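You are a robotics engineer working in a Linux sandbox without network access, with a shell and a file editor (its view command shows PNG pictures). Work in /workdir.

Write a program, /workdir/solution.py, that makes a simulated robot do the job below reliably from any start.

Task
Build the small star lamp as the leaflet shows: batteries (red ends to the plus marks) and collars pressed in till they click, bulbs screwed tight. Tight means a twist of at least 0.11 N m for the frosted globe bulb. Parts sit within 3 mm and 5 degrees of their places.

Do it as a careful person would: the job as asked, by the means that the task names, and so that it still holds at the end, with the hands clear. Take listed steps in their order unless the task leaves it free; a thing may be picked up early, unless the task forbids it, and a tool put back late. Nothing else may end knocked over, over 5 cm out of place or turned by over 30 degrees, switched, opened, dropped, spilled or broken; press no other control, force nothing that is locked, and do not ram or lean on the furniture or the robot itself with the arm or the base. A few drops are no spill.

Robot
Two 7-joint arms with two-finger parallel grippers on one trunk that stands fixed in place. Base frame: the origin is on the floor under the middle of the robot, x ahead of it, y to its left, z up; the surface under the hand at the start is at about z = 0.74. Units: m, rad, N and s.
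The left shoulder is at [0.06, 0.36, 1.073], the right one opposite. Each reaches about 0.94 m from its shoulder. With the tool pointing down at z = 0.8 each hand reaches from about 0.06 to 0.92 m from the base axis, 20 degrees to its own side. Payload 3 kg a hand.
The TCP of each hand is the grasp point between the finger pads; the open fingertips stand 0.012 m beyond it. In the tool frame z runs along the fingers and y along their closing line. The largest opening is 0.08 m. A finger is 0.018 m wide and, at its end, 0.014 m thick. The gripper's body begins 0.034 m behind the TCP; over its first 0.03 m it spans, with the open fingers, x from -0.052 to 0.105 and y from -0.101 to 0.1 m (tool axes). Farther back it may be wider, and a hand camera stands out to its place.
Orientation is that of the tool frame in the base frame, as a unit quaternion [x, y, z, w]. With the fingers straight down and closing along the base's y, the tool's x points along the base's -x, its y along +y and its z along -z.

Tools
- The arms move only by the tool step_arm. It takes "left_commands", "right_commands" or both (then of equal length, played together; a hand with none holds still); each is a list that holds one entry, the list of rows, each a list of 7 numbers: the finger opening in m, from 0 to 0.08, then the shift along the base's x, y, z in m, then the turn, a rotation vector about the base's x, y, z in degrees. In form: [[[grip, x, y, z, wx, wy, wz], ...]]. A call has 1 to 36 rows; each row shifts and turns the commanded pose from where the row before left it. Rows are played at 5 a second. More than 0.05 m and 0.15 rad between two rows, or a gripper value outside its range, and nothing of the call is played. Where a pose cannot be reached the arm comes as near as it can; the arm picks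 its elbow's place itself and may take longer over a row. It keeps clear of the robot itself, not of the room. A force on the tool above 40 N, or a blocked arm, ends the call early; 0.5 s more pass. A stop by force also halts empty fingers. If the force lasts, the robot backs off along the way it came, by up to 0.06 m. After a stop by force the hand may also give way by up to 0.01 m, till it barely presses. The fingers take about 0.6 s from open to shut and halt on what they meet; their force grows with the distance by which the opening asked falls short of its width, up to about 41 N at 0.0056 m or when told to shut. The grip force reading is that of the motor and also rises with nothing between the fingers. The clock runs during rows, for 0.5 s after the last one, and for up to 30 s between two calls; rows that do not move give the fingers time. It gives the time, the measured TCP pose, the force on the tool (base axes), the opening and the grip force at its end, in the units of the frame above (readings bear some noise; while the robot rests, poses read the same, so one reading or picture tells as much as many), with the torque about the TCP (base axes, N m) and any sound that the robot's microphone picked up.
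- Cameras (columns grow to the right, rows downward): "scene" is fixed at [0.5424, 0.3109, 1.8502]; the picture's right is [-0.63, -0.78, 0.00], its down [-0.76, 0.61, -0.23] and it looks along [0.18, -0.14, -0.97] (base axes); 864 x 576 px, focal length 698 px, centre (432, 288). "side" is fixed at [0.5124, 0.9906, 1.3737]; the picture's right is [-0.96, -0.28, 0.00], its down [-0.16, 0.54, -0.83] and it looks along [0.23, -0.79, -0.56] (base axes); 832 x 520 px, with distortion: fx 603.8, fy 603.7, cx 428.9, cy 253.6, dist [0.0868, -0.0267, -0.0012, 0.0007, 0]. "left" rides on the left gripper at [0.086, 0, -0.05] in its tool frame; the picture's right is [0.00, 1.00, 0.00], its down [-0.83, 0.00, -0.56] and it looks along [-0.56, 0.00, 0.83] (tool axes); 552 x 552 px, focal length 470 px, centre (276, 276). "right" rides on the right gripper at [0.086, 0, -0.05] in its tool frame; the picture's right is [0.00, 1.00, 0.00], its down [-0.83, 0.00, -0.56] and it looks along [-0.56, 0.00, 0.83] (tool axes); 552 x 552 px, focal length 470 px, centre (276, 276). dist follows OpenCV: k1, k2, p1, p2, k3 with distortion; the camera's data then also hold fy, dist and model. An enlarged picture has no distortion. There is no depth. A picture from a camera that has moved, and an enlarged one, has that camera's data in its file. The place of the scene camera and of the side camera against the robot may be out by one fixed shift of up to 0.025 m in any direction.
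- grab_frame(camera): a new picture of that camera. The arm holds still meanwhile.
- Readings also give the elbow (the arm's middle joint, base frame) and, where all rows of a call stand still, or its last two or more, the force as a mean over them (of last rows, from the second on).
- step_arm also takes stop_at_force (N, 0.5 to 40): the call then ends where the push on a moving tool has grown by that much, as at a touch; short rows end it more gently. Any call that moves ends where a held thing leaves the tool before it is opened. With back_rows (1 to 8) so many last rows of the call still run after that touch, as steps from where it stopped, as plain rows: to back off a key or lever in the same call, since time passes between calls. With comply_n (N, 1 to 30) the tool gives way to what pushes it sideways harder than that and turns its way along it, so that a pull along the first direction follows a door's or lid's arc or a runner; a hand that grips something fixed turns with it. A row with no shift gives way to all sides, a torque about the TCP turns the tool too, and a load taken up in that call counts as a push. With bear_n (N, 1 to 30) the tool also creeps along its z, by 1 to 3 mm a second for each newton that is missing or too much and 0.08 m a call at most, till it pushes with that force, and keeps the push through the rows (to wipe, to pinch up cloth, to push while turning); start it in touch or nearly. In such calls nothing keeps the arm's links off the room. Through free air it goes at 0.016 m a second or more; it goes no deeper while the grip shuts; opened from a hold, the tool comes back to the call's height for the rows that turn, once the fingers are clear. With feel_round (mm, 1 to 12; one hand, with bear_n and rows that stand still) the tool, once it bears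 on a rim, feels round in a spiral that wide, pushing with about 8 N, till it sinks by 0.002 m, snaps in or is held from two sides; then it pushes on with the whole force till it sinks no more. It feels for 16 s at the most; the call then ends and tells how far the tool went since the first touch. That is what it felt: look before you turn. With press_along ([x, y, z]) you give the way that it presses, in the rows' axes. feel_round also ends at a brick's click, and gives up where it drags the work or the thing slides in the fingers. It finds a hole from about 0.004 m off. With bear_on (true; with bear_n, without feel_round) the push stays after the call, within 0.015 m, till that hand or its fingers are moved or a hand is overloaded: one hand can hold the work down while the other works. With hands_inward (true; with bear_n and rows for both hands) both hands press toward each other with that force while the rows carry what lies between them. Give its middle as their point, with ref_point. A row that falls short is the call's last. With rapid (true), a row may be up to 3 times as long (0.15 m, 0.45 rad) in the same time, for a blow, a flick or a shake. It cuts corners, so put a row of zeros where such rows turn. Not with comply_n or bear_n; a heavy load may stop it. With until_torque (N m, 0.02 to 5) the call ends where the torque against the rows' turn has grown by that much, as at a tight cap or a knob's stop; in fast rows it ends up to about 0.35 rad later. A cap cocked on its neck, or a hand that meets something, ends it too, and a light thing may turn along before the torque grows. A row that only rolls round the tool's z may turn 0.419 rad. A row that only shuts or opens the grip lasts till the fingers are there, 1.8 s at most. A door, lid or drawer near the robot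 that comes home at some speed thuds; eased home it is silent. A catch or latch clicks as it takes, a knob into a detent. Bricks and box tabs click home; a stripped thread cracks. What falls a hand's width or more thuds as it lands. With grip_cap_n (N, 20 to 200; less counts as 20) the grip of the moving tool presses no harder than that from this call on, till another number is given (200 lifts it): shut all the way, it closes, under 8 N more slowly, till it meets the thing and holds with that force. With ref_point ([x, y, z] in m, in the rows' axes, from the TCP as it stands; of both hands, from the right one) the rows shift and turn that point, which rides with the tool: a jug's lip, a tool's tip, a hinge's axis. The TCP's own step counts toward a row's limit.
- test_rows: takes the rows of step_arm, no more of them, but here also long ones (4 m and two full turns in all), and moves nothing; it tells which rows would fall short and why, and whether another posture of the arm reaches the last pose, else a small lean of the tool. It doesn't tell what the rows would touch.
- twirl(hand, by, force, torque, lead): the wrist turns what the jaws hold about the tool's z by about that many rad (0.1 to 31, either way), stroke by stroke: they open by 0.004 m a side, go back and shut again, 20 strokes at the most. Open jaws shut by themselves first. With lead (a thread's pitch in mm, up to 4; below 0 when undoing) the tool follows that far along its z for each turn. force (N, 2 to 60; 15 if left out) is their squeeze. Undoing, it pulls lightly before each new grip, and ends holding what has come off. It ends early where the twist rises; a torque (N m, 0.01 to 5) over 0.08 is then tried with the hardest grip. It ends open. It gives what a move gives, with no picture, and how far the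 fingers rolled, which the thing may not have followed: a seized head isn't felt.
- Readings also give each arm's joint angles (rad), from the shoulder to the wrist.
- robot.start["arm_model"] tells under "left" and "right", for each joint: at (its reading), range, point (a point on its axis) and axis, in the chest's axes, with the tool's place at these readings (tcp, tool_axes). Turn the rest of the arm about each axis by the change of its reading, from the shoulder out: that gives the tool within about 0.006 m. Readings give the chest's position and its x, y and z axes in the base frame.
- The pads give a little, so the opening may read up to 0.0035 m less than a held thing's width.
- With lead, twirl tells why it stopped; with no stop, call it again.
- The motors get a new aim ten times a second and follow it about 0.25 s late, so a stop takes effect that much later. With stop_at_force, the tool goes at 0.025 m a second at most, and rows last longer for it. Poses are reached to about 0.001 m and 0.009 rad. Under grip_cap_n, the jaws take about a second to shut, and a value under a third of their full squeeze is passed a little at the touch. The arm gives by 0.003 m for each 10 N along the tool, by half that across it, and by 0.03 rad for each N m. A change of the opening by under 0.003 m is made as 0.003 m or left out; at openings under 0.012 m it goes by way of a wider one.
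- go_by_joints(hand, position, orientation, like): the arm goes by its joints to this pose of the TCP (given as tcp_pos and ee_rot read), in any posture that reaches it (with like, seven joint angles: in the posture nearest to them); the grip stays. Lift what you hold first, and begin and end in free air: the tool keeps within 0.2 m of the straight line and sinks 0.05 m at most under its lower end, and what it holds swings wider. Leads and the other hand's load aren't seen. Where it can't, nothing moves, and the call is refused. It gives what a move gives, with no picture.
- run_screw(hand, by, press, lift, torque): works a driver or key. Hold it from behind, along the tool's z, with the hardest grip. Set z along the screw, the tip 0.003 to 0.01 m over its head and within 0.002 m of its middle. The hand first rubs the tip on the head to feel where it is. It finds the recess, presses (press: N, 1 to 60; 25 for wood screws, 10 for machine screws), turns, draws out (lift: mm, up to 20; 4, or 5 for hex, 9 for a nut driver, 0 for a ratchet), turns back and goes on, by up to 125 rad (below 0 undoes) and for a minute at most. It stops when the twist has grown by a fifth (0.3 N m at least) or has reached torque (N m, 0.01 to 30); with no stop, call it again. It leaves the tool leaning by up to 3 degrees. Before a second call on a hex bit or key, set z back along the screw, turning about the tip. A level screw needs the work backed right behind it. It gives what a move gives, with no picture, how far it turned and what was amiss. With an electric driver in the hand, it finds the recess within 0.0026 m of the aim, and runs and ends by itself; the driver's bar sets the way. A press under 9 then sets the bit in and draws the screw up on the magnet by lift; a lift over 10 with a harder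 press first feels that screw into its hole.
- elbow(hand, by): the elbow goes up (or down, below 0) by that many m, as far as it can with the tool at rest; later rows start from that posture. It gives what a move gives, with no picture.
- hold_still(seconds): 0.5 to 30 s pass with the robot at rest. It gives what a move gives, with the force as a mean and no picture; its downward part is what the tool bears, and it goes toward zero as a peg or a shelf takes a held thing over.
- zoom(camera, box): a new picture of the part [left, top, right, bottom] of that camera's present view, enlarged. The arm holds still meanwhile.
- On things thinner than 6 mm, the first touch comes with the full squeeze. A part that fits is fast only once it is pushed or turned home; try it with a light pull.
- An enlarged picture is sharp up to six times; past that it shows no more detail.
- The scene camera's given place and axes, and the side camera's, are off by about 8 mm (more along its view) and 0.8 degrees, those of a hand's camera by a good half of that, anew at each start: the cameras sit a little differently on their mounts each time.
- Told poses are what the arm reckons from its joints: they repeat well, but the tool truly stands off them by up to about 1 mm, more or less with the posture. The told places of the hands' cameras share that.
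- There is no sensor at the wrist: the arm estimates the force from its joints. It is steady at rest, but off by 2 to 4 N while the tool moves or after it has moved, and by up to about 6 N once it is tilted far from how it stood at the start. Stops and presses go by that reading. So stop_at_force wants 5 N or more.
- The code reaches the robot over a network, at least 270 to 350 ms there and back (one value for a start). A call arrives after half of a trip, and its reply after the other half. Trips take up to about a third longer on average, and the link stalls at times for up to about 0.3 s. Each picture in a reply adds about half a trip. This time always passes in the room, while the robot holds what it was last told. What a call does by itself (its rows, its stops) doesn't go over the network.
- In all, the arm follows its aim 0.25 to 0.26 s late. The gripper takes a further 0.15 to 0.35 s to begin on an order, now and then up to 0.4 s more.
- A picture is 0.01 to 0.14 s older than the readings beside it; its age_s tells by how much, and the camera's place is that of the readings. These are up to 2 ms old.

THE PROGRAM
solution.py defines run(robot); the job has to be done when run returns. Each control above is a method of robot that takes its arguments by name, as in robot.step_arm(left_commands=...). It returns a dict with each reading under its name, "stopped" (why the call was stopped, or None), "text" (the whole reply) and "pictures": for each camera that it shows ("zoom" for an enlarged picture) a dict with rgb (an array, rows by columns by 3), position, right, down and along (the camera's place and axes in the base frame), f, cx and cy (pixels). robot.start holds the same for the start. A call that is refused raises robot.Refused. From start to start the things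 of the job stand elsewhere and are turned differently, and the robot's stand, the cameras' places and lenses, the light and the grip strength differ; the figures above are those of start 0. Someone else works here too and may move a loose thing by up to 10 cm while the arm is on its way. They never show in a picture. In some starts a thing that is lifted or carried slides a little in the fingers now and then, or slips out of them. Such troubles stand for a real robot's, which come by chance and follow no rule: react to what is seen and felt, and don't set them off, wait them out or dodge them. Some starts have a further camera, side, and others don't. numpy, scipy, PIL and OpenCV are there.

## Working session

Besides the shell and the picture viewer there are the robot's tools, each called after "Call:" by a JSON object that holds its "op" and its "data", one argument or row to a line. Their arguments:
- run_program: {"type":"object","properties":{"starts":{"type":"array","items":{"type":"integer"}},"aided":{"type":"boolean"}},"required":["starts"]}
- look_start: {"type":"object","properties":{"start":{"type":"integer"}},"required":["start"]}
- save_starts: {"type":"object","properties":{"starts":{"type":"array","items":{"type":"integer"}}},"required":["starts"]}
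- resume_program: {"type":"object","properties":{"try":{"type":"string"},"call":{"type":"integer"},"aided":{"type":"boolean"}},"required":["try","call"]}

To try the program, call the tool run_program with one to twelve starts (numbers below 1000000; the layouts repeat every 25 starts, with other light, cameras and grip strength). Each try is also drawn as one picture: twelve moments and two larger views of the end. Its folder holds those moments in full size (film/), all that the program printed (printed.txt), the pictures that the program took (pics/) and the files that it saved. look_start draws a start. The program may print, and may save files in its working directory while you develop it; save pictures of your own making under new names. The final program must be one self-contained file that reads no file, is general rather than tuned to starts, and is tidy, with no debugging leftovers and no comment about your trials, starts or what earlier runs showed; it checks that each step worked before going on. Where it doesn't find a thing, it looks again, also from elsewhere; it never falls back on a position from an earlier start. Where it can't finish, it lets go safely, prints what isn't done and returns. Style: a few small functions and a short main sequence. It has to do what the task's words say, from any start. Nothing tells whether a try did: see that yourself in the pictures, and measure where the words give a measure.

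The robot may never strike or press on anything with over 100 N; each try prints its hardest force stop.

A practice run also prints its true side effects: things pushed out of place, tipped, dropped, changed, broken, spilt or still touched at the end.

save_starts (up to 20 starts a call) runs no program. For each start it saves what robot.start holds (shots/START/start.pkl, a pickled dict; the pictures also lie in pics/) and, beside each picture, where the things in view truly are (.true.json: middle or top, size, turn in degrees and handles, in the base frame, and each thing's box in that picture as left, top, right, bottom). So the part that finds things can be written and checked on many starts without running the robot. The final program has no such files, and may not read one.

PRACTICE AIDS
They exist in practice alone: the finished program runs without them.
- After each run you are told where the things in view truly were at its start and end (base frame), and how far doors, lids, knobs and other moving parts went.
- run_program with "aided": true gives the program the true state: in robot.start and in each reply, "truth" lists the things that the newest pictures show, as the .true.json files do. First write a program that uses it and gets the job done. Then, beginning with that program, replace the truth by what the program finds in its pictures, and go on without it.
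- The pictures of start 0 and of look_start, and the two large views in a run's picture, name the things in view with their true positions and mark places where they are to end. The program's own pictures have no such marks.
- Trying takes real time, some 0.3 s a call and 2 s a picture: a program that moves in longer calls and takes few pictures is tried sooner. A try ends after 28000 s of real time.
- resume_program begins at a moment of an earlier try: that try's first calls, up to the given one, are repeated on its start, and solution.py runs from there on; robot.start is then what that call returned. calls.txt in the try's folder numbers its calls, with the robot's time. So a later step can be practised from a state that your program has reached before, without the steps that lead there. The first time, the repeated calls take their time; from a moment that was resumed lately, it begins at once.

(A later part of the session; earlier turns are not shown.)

View /workdir/runs/046_start411/film.png

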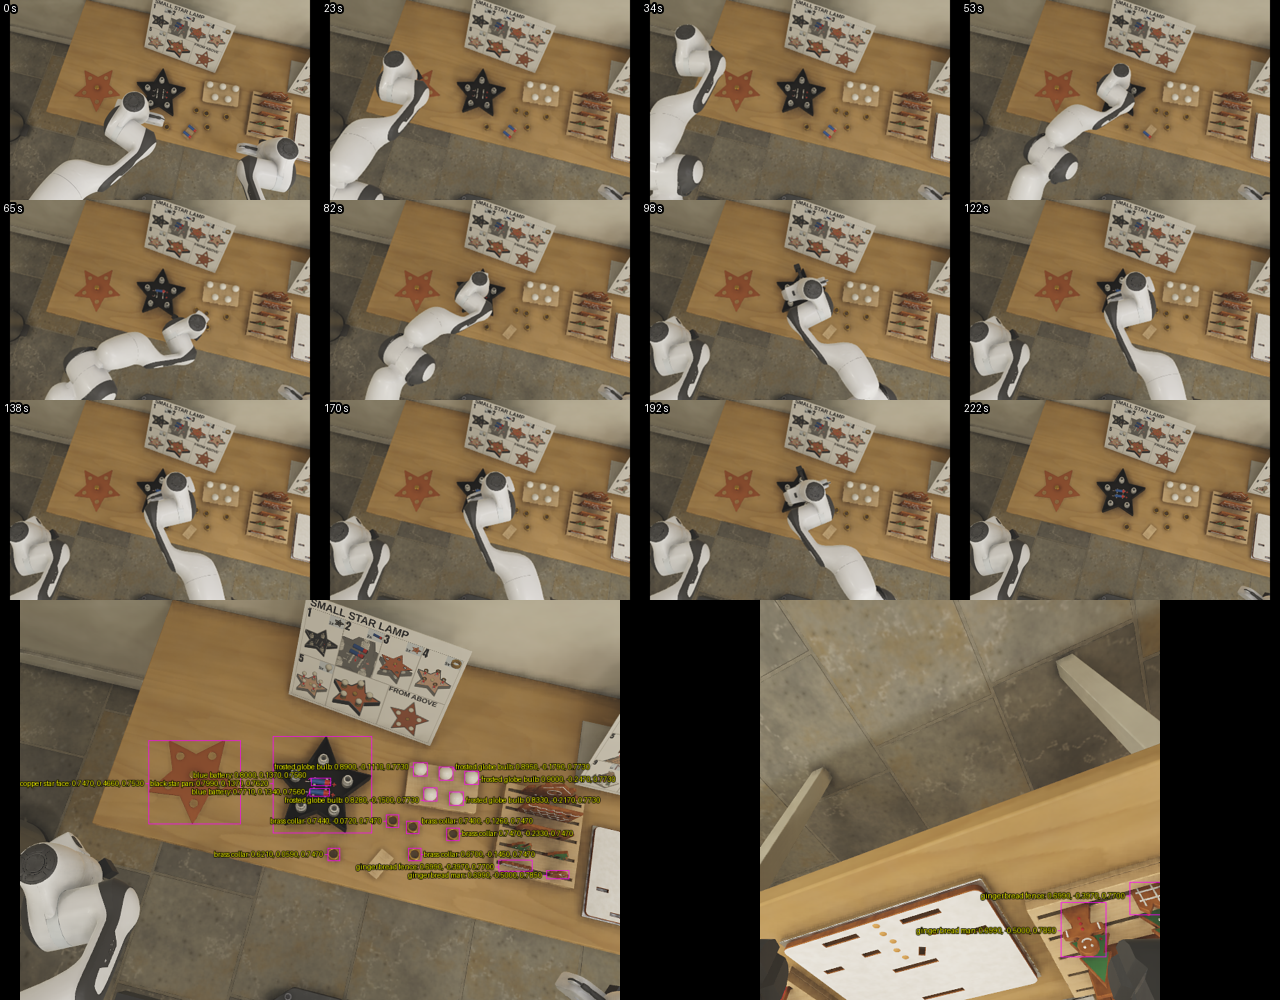

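```bash
cd /workdir; sed -n 1,415p solution.py
```

```text
"""Builds the small star lamp in the leaflet's order: batteries, face, collars, bulbs.

The hand cameras find and measure every part. The left hand fits the batteries and the face and screws the bulbs
tight; the right hand fits the collars and stands the bulbs in their sockets.
"""
from collections import namedtuple
from copy import copy
from dataclasses import dataclass
from itertools import product

import cv2
import numpy as np
from scipy.ndimage import map_coordinates
from scipy.optimize import least_squares
from scipy.spatial.transform import Rotation

MM = 0.001
DEG = np.pi / 180
TABLE = 0.74
UP = np.array([0.0, 0.0, 1.0])
FIFTHS = np.arange(5) * 72 * DEG


# ---------------------------------------------------------------- poses, as 4 x 4 matrices

def frame(position=(0, 0, 0), turn=(0, 0, 0)):
    """The pose at that position, turned by that rotation vector."""
    pose = np.eye(4)
    pose[:3, :3] = Rotation.from_rotvec(turn).as_matrix()
    pose[:3, 3] = position
    return pose


def apply(pose, points):
    return np.asarray(points) @ pose[:3, :3].T + pose[:3, 3]


def shifted(pose, shift):
    return frame(shift) @ pose


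def yaw_of(pose):
    return np.arctan2(pose[1, 0], pose[0, 0])


def turn_of(matrix):
    return Rotation.from_matrix(matrix[:3, :3]).as_rotvec()


def weighed(pose, length, angle):
    """How far the pose is from none, in these units."""
    return np.r_[pose[:3, 3] / length, turn_of(pose) / angle]


def level(angles):
    """Horizontal unit vectors at these angles."""
    return np.stack([np.cos(angles), np.sin(angles), np.zeros_like(angles)], -1)


def apart(a, b):
    """Horizontal distance between two points."""
    return np.hypot(a[0] - b[0], a[1] - b[1])


def wrapped(angle, period=2 * np.pi):
    return (angle + period / 2) % period - period / 2


# ---------------------------------------------------------------- pictures

MESH = 2.5 * MM
GRID = np.moveaxis(np.mgrid[0.45:1.0:MESH, -0.5:0.75:MESH, 0:1], 0, -1)[:, :, 0]
BALL = np.vstack([np.cos(rise) * level(np.arange(0, 360, 20) * DEG) + np.sin(rise) * UP
                  for rise in np.arange(-80, 90, 20) * DEG])


class View:
    """A hand camera's picture, white-balanced, with the camera's corrected pose."""

    def __init__(self, picture, mount, gains):
        axes = np.array([picture[key] for key in ("right", "down", "along")]).T
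        self.told = frame(picture["position"], turn_of(axes))
        self.camera = self.told @ mount
        self.focal, self.centre = picture["f"], np.array([picture["cx"], picture["cy"]]) - 0.5
        r, g, b = cv2.split(cv2.GaussianBlur(np.float32(picture["rgb"] * gains), (0, 0), 0.8) + 4)
        self.red, self.yellow, self.light = np.log(r / g), np.log(g / b), g / 128
        self.brassy = (g - b) / np.maximum(g - 34, 25) + 0.6 * np.clip((g - 200) / 50, 0, 1)
        self.shades = (self.red, self.yellow, self.brassy, b / 128, (r - b) / 128)
        self.clear = np.ones(g.shape, bool)

    def project(self, points, camera=None):
        """The pixels at which the points show."""
        camera = self.camera if camera is None else camera
        seen = (points - camera[:3, 3]) @ camera[:3, :3]
        return seen[..., :2] / np.maximum(seen[..., 2:], MM) * self.focal + self.centre

    def hide_below(self, points):
        """Rules out the picture's rows from these points down, where the fingers and their load are."""
        self.clear[max(0, int(np.min(self.project(points)[..., 1])) - 6):] = False

    def hide(self, kind, pose):
        """Rules out what the held part covers."""
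        if kind is FACE:
            self.clear &= cv2.dilate(np.uint8(is_copper(self)), np.ones((7, 7))) == 0
        else:
            self.hide_below(apply(pose, [[-25 * MM, 0, -7 * MM] if kind is BATTERY else [-17 * MM, 0, -9 * MM],
                                         [0, 0, -40 * MM * (kind is BULB)]]))

    def whole(self):
        """The view with nothing ruled out."""
        view = copy(self)
        view.clear = np.ones_like(self.clear)
        return view

    def without(self, centres, radius):
        """The view less what balls of that radius cover."""
        view, clear = copy(self), np.uint8(self.clear)
        for centre in centres:
            rim = self.project(centre + radius * BALL)
            cv2.fillConvexPoly(clear, cv2.convexHull(np.int32(np.clip(rim, -5000, 5000))), 0)
        view.clear = clear > 0
        return view

    def sample(self, image, pixels):
        return map_coordinates(np.float32(image), [pixels[..., 1], pixels[..., 0]], order=1)

    def plan(self, mask, height):
        """The mask laid on the table's grid at that height: 1 in it, -1 off it, 0 where unseen."""
        pixels = np.float32(self.project(GRID + height * UP))
        return cv2.remap(np.float32((2.0 * mask - 1) * self.clear), pixels, None, cv2.INTER_LINEAR)


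def white_balance(picture):
    """Channel gains that give the wooden table its usual colour."""
    view = View(picture, np.eye(4), np.ones(3))
    wood = (abs(view.red - 0.23) < 0.17) & (abs(view.yellow - 0.5) < 0.17)
    return np.exp([0.23 - np.median(view.red[wood]), 0, np.median(view.yellow[wood]) - 0.5])


def is_brass(view):
    """Brass things, with their holes filled in."""
    rims = cv2.morphologyEx(np.uint8(view.brassy > np.maximum(0.68, view.red + 0.38)), cv2.MORPH_OPEN, np.ones((2, 2)))
    outlines = cv2.findContours(rims, cv2.RETR_EXTERNAL, cv2.CHAIN_APPROX_SIMPLE)[0]
    return cv2.drawContours(rims, [cv2.convexHull(outline) for outline in outlines], -1, 1, -1) > 0


def is_bare(view):
    return (abs(view.yellow - 0.5) < 0.09) & (view.red < 0.35)


def is_copper(view):
    return view.red > 0.4


def is_lamp(view):
    return is_copper(view) | (view.yellow < 0.27)


def is_white(view):
    return (abs(view.yellow) < 0.25) & (view.light > 0.7)


def is_pale(view):
    return (view.yellow < 0.38) & (view.red < 0.25) & (view.light > 0.5)


def is_blue(view):
    return (view.yellow < -0.15) & (view.red < -0.1)


def is_red(view):
    return (view.red > 0.55) & (view.yellow < 0.3)


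# ---------------------------------------------------------------- shapes
# A shape gives the edges seen from an eye, one row for each sample: point, outward direction,
# tangent, and the blend of View.shades that drops on crossing the edge outward.

REDDER, YELLOWER, BRASSIER, WHITER, COOLER = np.diag([1.0, 1.0, 1.0, 1.0, -1.0])
PALER = 0.5 * WHITER - YELLOWER

# The lamp's measures. Its frame lies on the table under the pan's middle, x toward one of its points.
SOCKETS, SOCKET_TOP, SOCKET_WIDTH = 74.2 * MM * level(FIFTHS), 45 * MM, 20.6 * MM
SLOTS = np.array([[14.5, 0, 16], [-14.5, 0, 16]]) * MM
PLUS_MARKS = np.array([[14.5, -36.2, 6], [-14.5, -36.2, 6]]) * MM
PAN_STAR, PAN_WALL = (142 * MM, 70 * MM), 35 * MM
FACE_STAR, FACE_SEAT = (133 * MM, 65.7 * MM), 27 * MM
GLOBE, CELL_RADIUS, COLLAR_SEAT = 17.5 * MM, 7.1 * MM, 37 * MM
LOOSE_BULB, TIGHT_BULB, THREAD = 77 * MM, 68.54 * MM, 2.82 * MM
ON_SIDE = frame(turn=(0, -71 * DEG, 0))


def edges(points, outward, tangents, blend):
    return np.hstack([points, outward, tangents, np.tile(blend, (len(points), 1))])


def moved(rows, pose):
    """The edges, carried along by the pose."""
    turn = pose[:3, :3].T
    return np.hstack([apply(pose, rows[:, :3]), rows[:, 3:6] @ turn, rows[:, 6:9] @ turn, rows[:, 9:]])


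def circle(radius, height, blend, count=36):
    outward = level(np.arange(count) * 2 * np.pi / count)
    return edges(radius * outward + height * UP, outward, np.cross(UP, outward), blend)


def star_corners(tip, notch):
    return level(np.arange(10) * 36 * DEG) * np.tile([tip, notch], 5)[:, None]


def star(size, blend, count=16):
    """A five-pointed star; its size is the radius of its tips and of its notches."""
    corners = star_corners(*size)
    sides = np.roll(corners, -1, 0) - corners
    points = (corners[:, None] + np.linspace(0.08, 0.92, count)[:, None] * sides[:, None]).reshape(-1, 3)
    tangents = np.repeat(sides / np.linalg.norm(sides[0]), count, 0)
    return edges(points, np.cross(tangents, UP), tangents, blend)


def facing(rows, eye):
    return ((eye - rows[:, :3]) * rows[:, 3:6]).sum(1) > 0


def prism(outline, bottom, top, eye):
    """The outline's silhouette when drawn up from bottom to top and seen from above."""
    rows = outline.copy()
    rows[:, 2] = np.where(facing(outline, eye), bottom, top)
    return rows


def flanks(radius, heights, eye, blend):
    """The two straight sides of an upright cylinder."""
    spread = np.arccos(min(1.0, radius / np.hypot(*eye[:2])))
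    outward = np.repeat(level(np.arctan2(eye[1], eye[0]) + np.array([-spread, spread])), len(heights), 0)
    return edges(radius * outward + np.tile(heights, 2)[:, None] * UP, outward, np.tile(UP, (len(outward), 1)), blend)


def hole(radius, blend, count):
    rows = circle(radius, 0, blend, count)
    rows[:, 3:6] *= -1
    return rows


def lamp_shape(eye):
    """The pan's outline and the rims of its five sockets."""
    rim = np.vstack([circle(10.65 * MM, 44.7 * MM, WHITER), circle(7.27 * MM, 44.6 * MM, -WHITER)])
    return np.vstack([prism(star(PAN_STAR, COOLER), 0.6 * MM, PAN_WALL, eye)]
                     + [moved(rim, frame(place)) for place in SOCKETS])


def face_shape(eye):
    """The face's outline and its five holes."""
    holes = [moved(hole(11.7 * MM, REDDER, 24), frame(place)) for place in SOCKETS]
    return prism(np.vstack([star(FACE_STAR, REDDER, 32)] + holes), 0, 3 * MM, eye)


def collar_shape(eye):
    """The collar's outline, and as much of its bore as can be seen through."""
    bottom, top = -7 * MM, 5.8 * MM
    bore = prism(hole(11 * MM, BRASSIER, 40), bottom, top, eye)
    other_end = bore[:, :2] + (eye[:2] - bore[:, :2]) * (bottom + top - 2 * bore[:, 2:3]) / (eye[2] - bore[:, 2:3])
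    outline = prism(circle(15.4 * MM, 0, BRASSIER, 60), bottom, top, eye)
    return np.vstack([outline, bore[np.hypot(*other_end.T) < 10.5 * MM]])


def globe_shape(eye):
    """The outline of a bulb's globe."""
    distance = np.linalg.norm(eye)
    axis = np.cross(UP, eye)
    toward = frame(turn=axis / np.linalg.norm(axis) * np.arccos(eye[2] / distance))
    ring = circle(GLOBE * np.sqrt(1 - (GLOBE / distance) ** 2), GLOBE ** 2 / distance, PALER, 72)
    return moved(ring, toward)


def toppled_shape(eye):
    """A bulb that lies on its side, its stem ahead along x."""
    stem = flanks(6.2 * MM, np.linspace(-34, -23, 18) * MM, apply(ON_SIDE.T, eye), PALER)
    return np.vstack([globe_shape(eye), moved(stem, ON_SIDE)])


def battery_shape(eye):
    """The battery lies along x, its red end ahead."""
    laid = frame(turn=(0, -90 * DEG, 0))
    eye = apply(laid.T, eye)
    end, seam = circle(CELL_RADIUS, 24.5 * MM, COOLER), circle(CELL_RADIUS, -11.4 * MM, COOLER)
    end, seam = end[facing(end, eye) != (eye[2] > 25 * MM)], seam[facing(seam, eye)]
    seam[:, 3:6] = -UP
    return moved(np.vstack([end, seam, flanks(CELL_RADIUS, np.linspace(-8, 22, 16) * MM, eye, COOLER),
                            flanks(CELL_RADIUS, np.linspace(-22, -13, 5) * MM, eye, REDDER)]), laid)


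def box(left, right, half):
    """The corners of a strip along x, given in mm."""
    return np.array([[left, -half], [right, -half], [right, half], [left, half]]) * MM


@dataclass(eq=False)
class Kind:
    """How a kind of thing is told in a picture."""
    name: str
    rests: tuple  # heights over the table at which its origin may lie
    heights: tuple  # two heights over its origin between which its patches show
    patches: list  # the mask and the outline of each coloured patch
    yaws: object = (0,)  # turns in which to look for it
    shape: object = None  # its edges, if it is to be measured finely


STAR_YAWS, ALL_YAWS = np.arange(0, 72, 4) * DEG, np.arange(0, 360, 12) * DEG
LAMP = Kind("pan", (0,), (0, PAN_WALL), [(is_lamp, star_corners(*PAN_STAR))], STAR_YAWS, lamp_shape)
FACE = Kind("face", (0,), (0, 3 * MM), [(is_copper, star_corners(*FACE_STAR))], STAR_YAWS, face_shape)
COLLAR = Kind("collar", (7 * MM,), (-7 * MM, 7 * MM), [(is_brass, circle(15.5 * MM, 0, WHITER))], shape=collar_shape)
BULB = Kind("bulb", (43.8 * MM,), (-4 * MM, 4 * MM), [(is_white, circle(GLOBE, 0, WHITER))], shape=globe_shape)
BATTERY = Kind("battery", (13 * MM, CELL_RADIUS), (2 * MM, 4 * MM),
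               [(is_blue, box(-25, 11, 7)), (is_red, box(11, 25, 7))], ALL_YAWS, battery_shape)
TOPPLED = Kind("bulb", np.array([17.5, 25, 37, 47.5, 55, 62]) * MM, (-6 * MM, 0),
               BULB.patches + [(is_pale, box(12, 35, 6.5))], ALL_YAWS, toppled_shape)


# ---------------------------------------------------------------- finding and measuring things

def stencil(outline, yaw):
    """A filter that answers 1 to a patch of this outline: a band inside it less a band outside."""
    size = 2 * int(np.linalg.norm(outline[:, :2], axis=1).max() / MESH) + 13
    corners = outline[:, :2] @ frame(turn=yaw * UP)[:2, :2].T / MESH + size / 2
    fine = cv2.fillPoly(np.zeros((4 * size,) * 2, np.float32), [np.int32(4 * corners[:, ::-1])], 1)
    patch = cv2.resize(fine, (size, size), interpolation=cv2.INTER_AREA)
    bands = cv2.GaussianBlur(patch, (0, 0), 1.2) - cv2.GaussianBlur(patch, (0, 0), 2.5)
    return bands / (bands * (2 * patch - 1)).sum()


def matches(views, kind, height):
    """How well the kind's patches fit the views at each place of the grid at that height, for each of its yaws."""
    plans = [np.mean([np.minimum(*[view.plan(mask(view), height + z) for z in kind.heights]) for view in views], 0)
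             for mask, _ in kind.patches]
    fits = [[cv2.filter2D(plan, -1, stencil(outline, yaw), borderType=cv2.BORDER_CONSTANT) for yaw in kind.yaws]
            for plan, (_, outline) in zip(plans, kind.patches)]
    return np.prod(np.maximum(fits, 0), 0) ** (1 / len(fits))


def spot(views, ways, least):
    """Kind and rough pose of the things that the views show lying in one of these ways (kind, height), best first."""
    options = [(kind, frame((TABLE + height) * UP, yaw * UP)) for kind, height in ways for yaw in kind.yaws]
    scores = np.concatenate([matches(views, kind, TABLE + height) for kind, height in ways])
    best, found = scores.max(0), []
    while best.max() > least and len(found) < 12:
        cell = np.unravel_index(best.argmax(), best.shape)
        kind, pose = options[scores[:, cell[0], cell[1]].argmax()]
        found.append((kind, shifted(pose, GRID[cell])))
        best[np.linalg.norm(GRID - GRID[cell], axis=2) < 0.02] = 0
    return found


def trace(view, shape, pose, reach):
    """Looks for each visible edge sample up to reach pixels to either side of where it is expected."""
    rows = shape(apply(np.linalg.inv(pose), view.camera[:3, 3]))
    pixels, outward, ahead = [view.project(apply(pose, rows[:, :3] + 1e-4 * way))
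                              for way in (0, rows[:, 3:6], rows[:, 6:9])]
    normals = (ahead - pixels)[:, ::-1] * [1, -1]
    normals *= (np.sign((normals * (outward - pixels)).sum(1)) / (np.linalg.norm(normals, axis=1) + 1e-9))[:, None]
    offsets = np.arange(-reach - 1, reach + 1.1, 0.5)
    line = pixels[:, None] + offsets[:, None] * normals[:, None]
    visible = view.sample(view.clear, line[:, [len(offsets) // 2 - 5, len(offsets) // 2 + 5]]).min(1) > 0.99
    rows, line, pixels, normals = rows[visible], line[visible], pixels[visible], normals[visible]
    profile = sum(view.sample(shade, line) * rows[:, [9 + k]] for k, shade in enumerate(view.shades))
    drop = (profile[:, :-2] - profile[:, 2:]) * (view.sample(view.clear, line) > 0.99)[:, 2:]
    peak = 1 + (drop * (1 - 0.5 * (offsets[1:-1] / reach) ** 2))[:, 1:-1].argmax(1)
    before, top, after = [drop[np.arange(len(drop)), peak + k] for k in (-1, 0, 1)]
    offset = offsets[peak + 1] + 0.25 * np.clip((before - after) / np.minimum(before - 2 * top + after, -1e-6), -2, 2)
    weights = np.clip((top - 0.015) / 0.03, 0, 1)
    return rows[:, :3], pixels + offset[:, None] * normals, normals * weights[:, None]


def misses(view, traced, pose):
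    """By how many pixels the edges of a thing at that pose miss the traced ones."""
    points, found, normals = traced
    return ((view.project(apply(pose, points)) - found) * normals).sum(1)


def refine(view, shape, pose, give, doubt=7 * MM):
    """Fits the pose to edges up to doubt away; give is the play in its six freedoms (mm, degrees).

    Returns the pose and the share of the visible edges that bear it out."""
    scale = np.array(give) * np.repeat([MM, DEG], 3)
    step = np.zeros(6)

    def stepped(step):
        return pose @ frame(*np.split(step * scale, 2))

    def costs(step, traced, tolerance):
        errors = misses(view, traced, stepped(step))
        return np.r_[np.sign(errors) * tolerance * np.sqrt(np.log1p((errors / tolerance) ** 2)), step]

    widest = max(6, doubt * view.focal / np.linalg.norm(pose[:3, 3] - view.camera[:3, 3]))
    for reach in np.geomspace(widest, 2, 5).round():
        traced = trace(view, shape, stepped(step), reach)
        if len(traced[0]) < 15:
            return pose, 0.0
        step = least_squares(costs, step, args=(traced, reach / 3), max_nfev=12).x
    sharp = np.linalg.norm(traced[2], axis=1) > 0.5
    return stepped(step), np.mean(sharp & (abs(misses(view, traced, stepped(step))) < 1.2))


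def measure(view, kind, guess):
    """Fits the pose of a thing that lies level, at whichever of its resting heights suits the view best."""
    give = (10, 10, 5 * (kind in (LAMP, FACE)), 0, 0, 8 * (len(kind.yaws) > 1))
    ray = guess[:3, 3] - view.camera[:3, 3]
    guesses = [shifted(guess, ray / ray[2] * (rest - kind.rests[0])) for rest in kind.rests]
    fits = [refine(view, kind.shape, pose, give) for pose in guesses]
    return max(fits, key=lambda fit: fit[1] - 0.1 * (fit is not fits[0]))


# ---------------------------------------------------------------- the hands

class Setback(Exception):
```

```bash
cd /workdir; sed -n 413,925p solution.py
```

```text
# ---------------------------------------------------------------- the hands

class Setback(Exception):
    """A step did not work out and may be tried again."""


DOWN = frame(turn=(0, np.pi, 0))
CAMERA = frame((0.086, 0, -0.05), (0, -34.2 * DEG, 0)) @ frame(turn=90 * DEG * UP)
SIGHT = apply(CAMERA, [0, -0.12, 1]) - CAMERA[:3, 3]
WRIST_BACK, WRIST_ASIDE, ARM_LENGTH = 0.207, 0.088, 0.697
OVER_PARTS, OVER_WORK, OVER_BULBS = TABLE + 0.095, TABLE + 0.115, TABLE + 0.145


def stance(position, heading, lean):
    """A tool pose: pointing down, turned to the heading, then tipped by the rotation vector lean."""
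    return frame(position, lean) @ frame(turn=heading * UP) @ DOWN


def backed(pose, distance):
    """The tool pose, drawn back along the fingers."""
    return pose @ frame(-distance * UP)


class Hand:
    """One arm. Its pose is where it was last measured, its aim where it has been told to be."""

    def __init__(self, robot, side):
        self.robot, self.side = robot, side
        self.sign = 1 if side == "left" else -1
        self.shoulder = np.array([0.06, 0.36 * self.sign, 1.073])
        self.heading = (-45 if side == "left" else 180) * DEG
        self.gains, self.mount = white_balance(robot.start["pictures"][side]), np.eye(4)
        self.grip, self.clicks, self.load, self.bias = 0.08, 0, None, np.zeros(3)
        self.read(robot.start)
        self.aim = self.pose

    def read(self, reply):
        """Takes over the readings of a reply, and counts the clicks that are heard."""
        turn = Rotation.from_quat(reply[self.side + "_ee_rot"]).as_rotvec()
        self.pose = frame(reply[self.side + "_tcp_pos"] + self.bias, turn)
        self.opening = reply[self.side + "_opening"]
        self.torque = reply[self.side + "_torque"][2]
        self.clicks += "snap" in (reply.get("heard") or "")

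    def look(self):
        """Takes a picture, and brings the hand's readings into line with its camera's place."""
        view = View(self.robot.grab_frame(camera=self.side)["pictures"][self.side], self.mount, self.gains)
        self.aim = view.told @ np.linalg.inv(CAMERA)
        self.bias = self.bias + (self.aim - self.pose)[:3, 3]
        self.pose = self.aim
        view.hide_below(apply(self.pose, [0.011, 0, 0.014]))
        return view

    def play(self, rows, **options):
        """Plays rows of shift and turn (rad) at the present grip; tells whether they were stopped."""
        for first in range(0, len(rows), 36):
            batch = [np.r_[self.grip, row[:3], np.degrees(row[3:])].tolist() for row in rows[first:first + 36]]
            try:
                reply = self.robot.step_arm(**{self.side + "_commands": [batch]}, **options)
            except self.robot.Refused as refusal:
                raise Setback(f"the {self.side} hand refused a move: {refusal}") from refusal
            self.read(reply)
            if self.load and self.opening < HOLDS[self.load.kind].width - 4 * MM:
                self.aim = self.pose
                raise Setback(f"the {self.load.kind.name} slipped out of the fingers")
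            if reply["stopped"]:
                self.aim = self.pose
                return True
        for row in rows:
            self.aim = frame(self.aim[:3, 3] + row[:3], turn_of(frame(turn=row[3:]) @ self.aim))
        return False

    def jaws(self, opening):
        self.grip = opening
        self.play([np.zeros(6)])

    def bearing(self, point):
        """The direction in which the point lies from the shoulder."""
        return np.arctan2(point[1] - self.shoulder[1], point[0] - self.shoulder[0])

    def parts_of(self, pose):
        """Position, heading and lean of a pose, the heading taken within the wrist's range."""
        axis = np.cross(-UP, pose[:3, 2])
        lean = axis / np.sinc(np.arccos(np.clip(-pose[2, 2], -1, 1)) / np.pi)
        middle = self.bearing(pose[:3, 3]) - self.sign * 45 * DEG
        return np.r_[pose[:3, 3], middle + wrapped(yaw_of(frame(turn=-lean) @ pose @ DOWN) - middle), lean]

    def move(self, *targets, pace=0.04, **options):
        """Goes through the poses in straight lines, pace metres a row at most."""
        path = [self.aim]
        for target in targets:
            start, change = self.parts_of(path[-1]), self.parts_of(target) - self.parts_of(path[-1])
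            turning = np.linalg.norm(change[4:]) * 1.2 + abs(change[3])
            count = int(max(np.linalg.norm(change[:3]) / pace, turning / 0.14)) + 1
            path += [stance(at[:3], at[3], at[4:]) for at in start + np.outer(np.arange(1, count + 1) / count, change)]
        return self.play([np.r_[b[:3, 3] - a[:3, 3], turn_of(b[:3, :3] @ a[:3, :3].T)]
                          for a, b in zip(path, path[1:])], **options)

    def reach(self, *targets):
        """Moves through free air, and makes sure that the hand has arrived."""
        for _ in range(3):
            if self.move(*targets):
                raise Setback(f"the {self.side} hand was stopped on its way")
            targets = targets[-1:]
            if abs(weighed(np.linalg.inv(self.pose) @ targets[0], 3 * MM, DEG)).max() < 1:
                return
            self.aim = self.pose
        raise Setback(f"the {self.side} hand can't reach {targets[0][:3, 3].round(3)}")

    def route(self, target, height=OVER_WORK):
        """The way to the pose over a height that clears the work."""
        low = [pose for pose in (self.aim, target) if pose[2, 3] < height]
        return [shifted(pose, (height - pose[2, 3]) * UP) for pose in low] + [target]

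    def travel(self, target, height=OVER_WORK):
        self.reach(*self.route(target, height))

    def feel(self, *targets, force=12):
        """Goes slowly through the poses till it meets that force; tells whether it did."""
        return self.move(*targets, pace=4 * MM, stop_at_force=force)

    def feel_round(self):
        """Bears on a rim with what it holds, and circles till that sinks in."""
        self.play([np.zeros(6)] * 3, bear_n=8, feel_round=4, press_along=[0, 0, -1])
        self.aim = self.pose

    def press(self, force, depth=0.035):
        """Presses down, drawing in a little, since the arm gives way outward under load."""
        way = -UP - 0.2 * level(self.bearing(self.aim[:3, 3]))
        return self.feel(shifted(self.aim, depth * way), force=force)

    def rise(self, height):
        self.move(shifted(self.pose, height * UP), pace=0.02)

    def can_reach(self, pose):
        """Tells whether the arm is long enough for the pose."""
        arm = apply(pose, -WRIST_BACK * UP) - self.shoulder
        across = arm - (arm @ pose[:3, 2]) * pose[:3, 2]
        return np.linalg.norm(arm - WRIST_ASIDE * across / np.linalg.norm(across)) < ARM_LENGTH

    def can_turn_to(self, heading):
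        return abs(wrapped(heading + self.sign * 45 * DEG)) < 150 * DEG

    def aimed(self, position, heading, pitch=0.0):
        """The pose at that heading from the arm's bearing; a pitch tips the fingers to the camera's side."""
        return frame(position, (self.bearing(position) + heading) * UP) @ DOWN @ frame(turn=(0, pitch, 0))

    def leaning(self, position, heading, lean):
        """The pose at that heading from the arm's bearing, leaning away from the shoulder."""
        bearing = self.bearing(position)
        return stance(position, bearing + heading, -lean * level(bearing + 90 * DEG))

    def reaching(self, position, heading, least_lean=0, offset=(0, 0, 0)):
        """The pose that leans no more than it must to be within reach, shifted by the offset in its own axes."""
        for lean in np.arange(least_lean, 41, 2) * DEG:
            pose = self.leaning(position, heading, lean) @ frame(offset)
            if self.can_reach(pose):
                break
        return pose

    def look_at(self, point, distance, heading=None, least_lean=0):
        """Aims the camera at the point from that far off and takes a picture."""
        heading = self.heading if heading is None else heading
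        least_lean = 20 if heading == 180 * DEG else least_lean
        pose = self.reaching(point, heading, least_lean, -distance * SIGHT - CAMERA[:3, 3])
        if self.move(*self.route(pose)):
            raise Setback(f"the {self.side} hand was stopped on its way")
        return self.look()

    def park(self):
        """Takes the hand up and aside, clear of the work and of the other hand."""
        place = np.array([0.4, 0.52 * self.sign, TABLE + 0.25])
        if np.linalg.norm(self.pose[:3, 3] - place) > 0.02:
            heading = self.parts_of(self.pose)[3] - self.bearing(self.pose[:3, 3])
            self.move(*self.route(self.leaning(place, heading, 0)))


# ---------------------------------------------------------------- keeping track of the work

LOOKOUTS = [np.array([x, y, TABLE]) for x in (0.66, 0.82) for y in (-0.25, 0.0, 0.25, 0.5)]


class Job:
    """The two hands, and what they have seen of the lamp and its parts."""

    def __init__(self, robot):
        self.left, self.right = Hand(robot, "left"), Hand(robot, "right")
        self.lamp, self.faced = None, False
        self.spare = {}  # the poses of loose parts, by kind
        self.last_seen = {}  # where each kind of thing last showed, by name
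        self.fitted = []  # the places on the lamp where parts have gone in
        self.bulbs = {}  # "loose" or "turned", for each socket that holds a bulb
        self.groped = []  # the grips that have been tried on fallen parts
        for hand in (self.right, self.left):
            view = View(robot.start["pictures"][hand.side], hand.mount, hand.gains)
            for kind in (LAMP, FACE, COLLAR, BULB, BATTERY):
                self.sight(view, kind)

    def take_turn(self, hand):
        """Clears the other hand out of this one's way."""
        (self.right if hand is self.left else self.left).park()
        return hand

    def sight(self, view, kind):
        """The poses of the loose things of a kind that the view shows."""
        found = []
        for _, guess in spot([view], [(kind, kind.rests[0])], 0.25 if kind in (LAMP, FACE) else 0.4)[:7]:
            pose, merit = measure(self.past_bulbs(view, guess) if kind is LAMP else view, kind, guess)
            likely = merit > (0.52 if kind is COLLAR else 0.62) and abs(pose[2, 3] - guess[2, 3]) < 0.02
            if likely and all(apart(pose[:3, 3], other[:3, 3]) > 0.02 for other in found):
                found.append(pose)
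        if self.lamp is not None and kind is not LAMP:
            found = [pose for pose in found if self.gap_to_pan(pose[:3, 3]) > 22 * MM]
        if found:
            self.last_seen[kind.name] = np.mean([pose[:3, 3] for pose in found], 0)
        return found

    def search(self, hand, kind):
        """Looks over the table, first where the kind was last seen, till it finds one or more."""
        self.take_turn(hand)
        first = self.last_seen.get(kind.name, np.array([0.74, hand.shoulder[1], TABLE]))
        for point in [first] + sorted(LOOKOUTS, key=lambda point: apart(point, first)):
            if apart(point, hand.shoulder) < 0.95:
                found = self.sight(hand.look_at(point, 0.36), kind)
                if found:
                    return found
        raise Setback(f"no {kind.name} is to be seen")

    def numbered(self, lamp):
        """The lamp's pose with its five like points numbered as before."""
        change = 0 if self.lamp is None else yaw_of(lamp) - yaw_of(self.lamp)
        return frame([*lamp[:2, 3], TABLE], (yaw_of(lamp) + wrapped(change, 72 * DEG) - change) * UP)

    def past_bulbs(self, view, lamp):
        """The view less what the bulbs of a lamp at that pose cover."""
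        centres = [SOCKETS[index] + height * UP for index in self.bulbs for height in (0.06, 0.076)]
        return view.without(apply(self.numbered(lamp), np.reshape(centres, (-1, 3))), GLOBE + 3 * MM)

    def update_lamp(self, pose):
        self.lamp = self.numbered(pose)
        self.last_seen[LAMP.name] = self.lamp[:3, 3]

    def track_lamp(self, view, doubt=5 * MM):
        """Measures the lamp anew; tells whether it is about where it was."""
        pose, merit = refine(self.past_bulbs(view, self.lamp), lamp_shape, self.lamp, (10, 10, 0.3, 0, 0, 5), doubt)
        found = merit > 0.5 and abs(pose[2, 3] - TABLE) < 5 * MM
        if found:
            self.update_lamp(pose)
        return found

    def find_lamp(self, hand):
        self.update_lamp(self.search(hand, LAMP)[0])

    def check_lamp(self, hand):
        """Measures the lamp from close by, searching for it if it has been moved; returns the view."""
        view = hand.look_at(self.lamp[:3, 3] + 0.03 * UP, 0.22, 0)
        if not self.track_lamp(view):
            self.find_lamp(hand)
        return view

    def watch(self, hand):
        """Sets the hand aside where its camera overlooks the lamp."""
        return self.track_lamp(hand.look_at(self.lamp[:3, 3] + 0.03 * UP, 0.42, 0, 26))

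    def socket(self, index, height=0.0):
        """The point on that socket's axis at that height over the table."""
        return apply(self.lamp, SOCKETS[index] + height * UP)

    def gap_to_pan(self, point):
        """How far the point lies outside the pan's outline; below 0 inside it."""
        outline = np.float32(apply(self.lamp, star_corners(*PAN_STAR))[:, :2])
        return -cv2.pointPolygonTest(outline, (float(point[0]), float(point[1])), True)

    def is_taken(self, point):
        """Tells whether a part has been fitted at that place."""
        return any(apart(point, apply(self.lamp, place)) < 8 * MM for place in self.fitted)

    def by_distance(self, hand):
        """The sockets' numbers, the one nearest to that arm first."""
        return sorted(range(5), key=lambda index: apart(self.socket(index), hand.shoulder))


# The headings (degrees) and distances from which each hand looks at the lamp to calibrate its camera.
SURVEY = {"left": ((60, 0.33), (-40, 0.26), (-140, 0.2)), "right": ((180, 0.26), (90, 0.2), (0, 0.33))}


def survey(job, hand):
    """Views of the lamp from three sides, and its pose in the camera's frame in each."""
    views, sightings = [], []
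    for heading, distance in SURVEY[hand.side]:
        known = job.last_seen.get(LAMP.name)
        view = hand.look_at(known + 0.03 * UP, distance, heading * DEG) if known is not None else None
        found = job.sight(view, LAMP) if view else []
        if not found:
            job.find_lamp(hand)
            raise Setback("the pan was not where it had been seen")
        job.update_lamp(found[0])
        views.append(view)
        sightings.append(np.linalg.inv(view.camera) @ refine(view, lamp_shape, job.lamp, (20, 20, 20, 3, 3, 5))[0])
    return views, sightings


def calibrate(job, hand):
    """Finds how the hand's camera must sit on its mount for its views of the lamp to agree; returns the views."""
    views, sightings = survey(job, job.take_turn(hand))

    def unpack(x):
        return frame(x[:3], x[3:6]), job.lamp @ frame((*x[6:8], 0), x[8] * UP)

    def errors(x):
        mount, lamp = unpack(x)
        return np.concatenate([weighed(np.linalg.inv(lamp) @ view.told @ mount @ seen, 0.3 * MM, 0.12 * DEG)
                               for view, seen in zip(views, sightings)] + [weighed(mount, 4 * MM, 0.4 * DEG)])

    fit = least_squares(errors, np.zeros(9), x_scale=0.01)
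    if abs(fit.fun).max() > 5:
        raise Setback("the views of the pan disagree")
    hand.mount, lamp = unpack(fit.x)
    job.update_lamp(lamp)
    return views


def find_plus_side(job, hand, views):
    """Numbers the lamp's points so that its plus marks lie where PLUS_MARKS has them."""
    turns = [job.lamp @ frame(turn=angle * UP) for angle in FIFTHS]
    votes = [sum(view.sample(view.red > 0.4, view.project(apply(lamp, PLUS_MARKS), view.told @ hand.mount)).sum()
                 for view in views) for lamp in turns]
    if max(votes) < 1.5:
        raise Setback("the plus marks are not to be seen")
    job.lamp = turns[np.argmax(votes)]


# ---------------------------------------------------------------- taking a part and setting it on the lamp

# The grip's height over the part's origin; the jaws when coming, holding and letting go; and the part's height
# over its seat when lined up, when lowered, and at the most when it has found its way in.
Hold = namedtuple("Hold", "above opening width release hover lowered caught")
HOLDS = {BATTERY: Hold(*np.array([9.5, 30, 13, 16.5, 16, 5, 8.5]) * MM),
         FACE: Hold(*np.array([19.5, 45, 23.3, 40, 22, -3, 3.5]) * MM),
         COLLAR: Hold(*np.array([10.5, 43, 29.3, 40, 19, 0.5, 4.5]) * MM),
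         BULB: Hold(*np.array([0, 46, 32.8, 46, 12, -3, 3.5]) * MM)}
Load = namedtuple("Load", "kind held source")


def next_spare(job, hand, kind, order):
    """The loose part that comes first in that order of places; looks for one if none is known."""
    if not job.spare.get(kind):
        job.spare[kind] = job.search(hand, kind)
    job.spare[kind].sort(key=lambda pose: order(pose[:3, 3]))
    return job.spare[kind].pop(0)


def look_over(job, hand, kind, part, distance, heading=None):
    """Measures the part anew, from that far above it."""
    found = job.sight(hand.look_at(part[:3, 3], distance, heading), kind)
    if not found:
        raise Setback(f"the {kind.name} is no longer where it was")
    return min(found, key=lambda pose: apart(pose[:3, 3], part[:3, 3]))


def look_closely(job, hand, kind, part, grip_on):
    """Goes to just short of the grip on the part, till two looks agree on where it lies."""
    for _ in range(4):
        hand.travel(backed(grip_on(part), 0.07))
        view, expected = hand.look(), part[:3, 3]
        part = min(job.sight(view, kind), key=lambda pose: apart(pose[:3, 3], expected), default=None)
        if part is not None and apart(part[:3, 3], expected) < 4 * MM:
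            return view, part
        job.spare[kind] = []
        if part is None:
            break
    raise Setback(f"the {kind.name} is no longer where it was")


def close_on(hand, name, width, grip, slack=-1.0):
    """Feels its way to the grip and shuts the fingers there, or up to slack above it if they touch down sooner."""
    if hand.feel(grip, force=18) and hand.pose[2, 3] > grip[2, 3] + slack:
        raise Setback(f"the fingers met something beside the {name}")
    hand.jaws(0.0)
    if abs(hand.opening - width) > 2.5 * MM:
        raise Setback(f"the fingers missed the {name}")


def grasp(hand, kind, part, grip):
    """Closes the fingers on the part, which centres it between them."""
    hand.reach(backed(grip, 0.02))
    close_on(hand, kind.name, HOLDS[kind].width, grip)
    hand.look()
    hand.load = Load(kind, np.linalg.inv(hand.pose) @ part, hand.pose)
    hand.load.held[1, 3] = 0


def let_go(hand):
    hand.jaws(HOLDS[hand.load.kind].release)
    hand.load = None


def check_hold(hand, view):
    """Follows the held part if the view shows that it has slid in the fingers."""
    kind, held, _ = hand.load
    expected = shifted(hand.pose @ held, MM * UP)
    pose, merit = refine(view.whole(), kind.shape, expected, (0, 2, 5, 0, 0, 2 * (kind is FACE)), 5 * MM)
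    if merit > (0.55 if kind is BULB else 0.42) and abs(pose - expected)[2, 3] > 2.2 * MM:
        hand.load = hand.load._replace(held=np.linalg.inv(hand.pose) @ shifted(pose, -MM * UP))


def over_seat(job, hand, seat, height):
    """The hand's pose that holds its load that far above the seat."""
    return shifted(job.lamp @ seat @ np.linalg.inv(hand.load.held), height * UP)


def line_up(job, hand, seat):
    """Brings the held part to just above its seat on the lamp, measuring both on the way."""
    kind = hand.load.kind
    for _ in range(3):
        near = backed(over_seat(job, hand, seat, HOLDS[kind].hover), 0.04)
        hand.travel(near, OVER_BULBS if kind is BULB else OVER_PARTS)
        view = hand.look()
        check_hold(hand, view)
        view = job.right.look() if kind is FACE else view
        view.hide(kind, hand.pose @ hand.load.held)
        if job.track_lamp(view):
            hand.reach(over_seat(job, hand, seat, HOLDS[kind].hover))
            return check_hold(hand, hand.look())
        job.find_lamp(job.right if kind is FACE else hand)
        if kind is FACE:
            job.watch(job.right)
    raise Setback("the lamp can't be made out")


def set_down(job, hand, seat):
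    """Lowers the held part into its seat, feeling for it if the part lands on an edge."""
    line_up(job, hand, seat)
    hover, lowered, caught = [over_seat(job, hand, seat, height) for height in HOLDS[hand.load.kind][-3:]]
    hand.feel(hover, lowered)
    if hand.pose[2, 3] > caught[2, 3]:
        hand.feel_round()
    if hand.pose[2, 3] > caught[2, 3]:
        raise Setback(f"the {hand.load.kind.name} won't go into its place")


def seen_seated(job, hand, kind, seat):
    """Tells whether a picture shows the part in its seat."""
    pose, merit = refine(job.check_lamp(hand), kind.shape, job.lamp @ seat, (3, 3, 10, 5, 5, 2))
    return merit > 0.5 and abs(weighed(np.linalg.inv(job.lamp @ seat) @ pose, 3.5 * MM, 3 * DEG)).max() < 1


def press_home(hand, clicks, forces):
    """Presses down with rising force till a click more than that count is heard."""
    for force in forces:
        if hand.clicks == clicks:
            hand.press(force)
    return hand.clicks > clicks


def fingertips_on(hand, point):
    """The hand's pose, turned as it is, with the lower edge of its fingertips on the point."""
    edge = np.array([7.5 * MM * np.clip(-hand.aim[2, 0] / 0.1, -1, 1), 0, 12 * MM])
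    return shifted(hand.aim, point - apply(hand.aim, edge))


def clear_hand(hand):
    """Puts what the hand still holds back where it came from, and lifts the hand off the work."""
    load, hand.load = hand.load, None
    if load and hand.opening > 8 * MM:
        hand.move(*hand.route(shifted(load.source, 0.03 * UP), OVER_BULBS))
        if hand.feel(load.source) and load.kind is BULB and hand.pose[2, 3] > load.source[2, 3] + 3 * MM:
            hand.feel_round()
    if hand.grip == 0:
        hand.jaws(hand.opening + 8 * MM)
    if hand.pose[2, 3] < OVER_WORK:
        hand.rise(0.05)


def pitch_for(hand, stops, pitches):
    """The first pitch with which the hand reaches all of these (position, heading) stops."""
    for pitch in np.array(pitches) * DEG:
        if all(hand.can_reach(hand.aimed(position, heading, pitch)) for position, heading in stops):
            return pitch
    return pitches[-1] * DEG


def grip_along(hand, kind, part, goal):
    """A grip with the camera behind the part's x axis, pitched so that the hand also reaches the goal."""
    stops = [(pose[:3, 3] + HOLDS[kind].above * UP, yaw_of(pose) - hand.bearing(pose[:3, 3])) for pose in (part, goal)]
    return hand.aimed(*stops[0], pitch_for(hand, stops, range(0, -11 if kind is BATTERY else -31, -2)))


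def slide_lamp(job, goal):
    """Slides the lamp over the table, by the face's knob or, till the face is on, by the nearest socket."""
    hand = job.take_turn(job.left)
    hand.grip = HOLDS[FACE].opening
    job.check_lamp(hand)
    if job.faced:
        handle, width = job.lamp[:3, 3] + (FACE_SEAT + HOLDS[FACE].above) * UP, HOLDS[FACE].width
    else:
        handle, width = job.socket(job.by_distance(hand)[0], SOCKET_TOP + 5 * MM), SOCKET_WIDTH
    grip = hand.aimed(handle, 0, pitch_for(hand, [(handle, 0)], range(0, -31, -2)))
    hand.travel(backed(grip, 0.04))
    close_on(hand, "lamp", width, grip)
    held = np.linalg.inv(hand.aim) @ job.lamp
    hand.move(job.numbered(goal) @ np.linalg.inv(held), pace=0.015)
    job.lamp = hand.pose @ held
    job.update_lamp(job.lamp)
    hand.jaws(HOLDS[FACE].release)
    hand.rise(0.05)
    job.check_lamp(hand)


# ---------------------------------------------------------------- parts that have fallen

CELL_LYING = Kind("battery", np.arange(7, 37, 4) * MM, (-2 * MM, 2 * MM), BATTERY.patches, ALL_YAWS)
KNOB = Kind("face", np.arange(15, 72, 4) * MM, (8 * MM, 10 * MM), [(is_brass, circle(12 * MM, 0, WHITER))])
```

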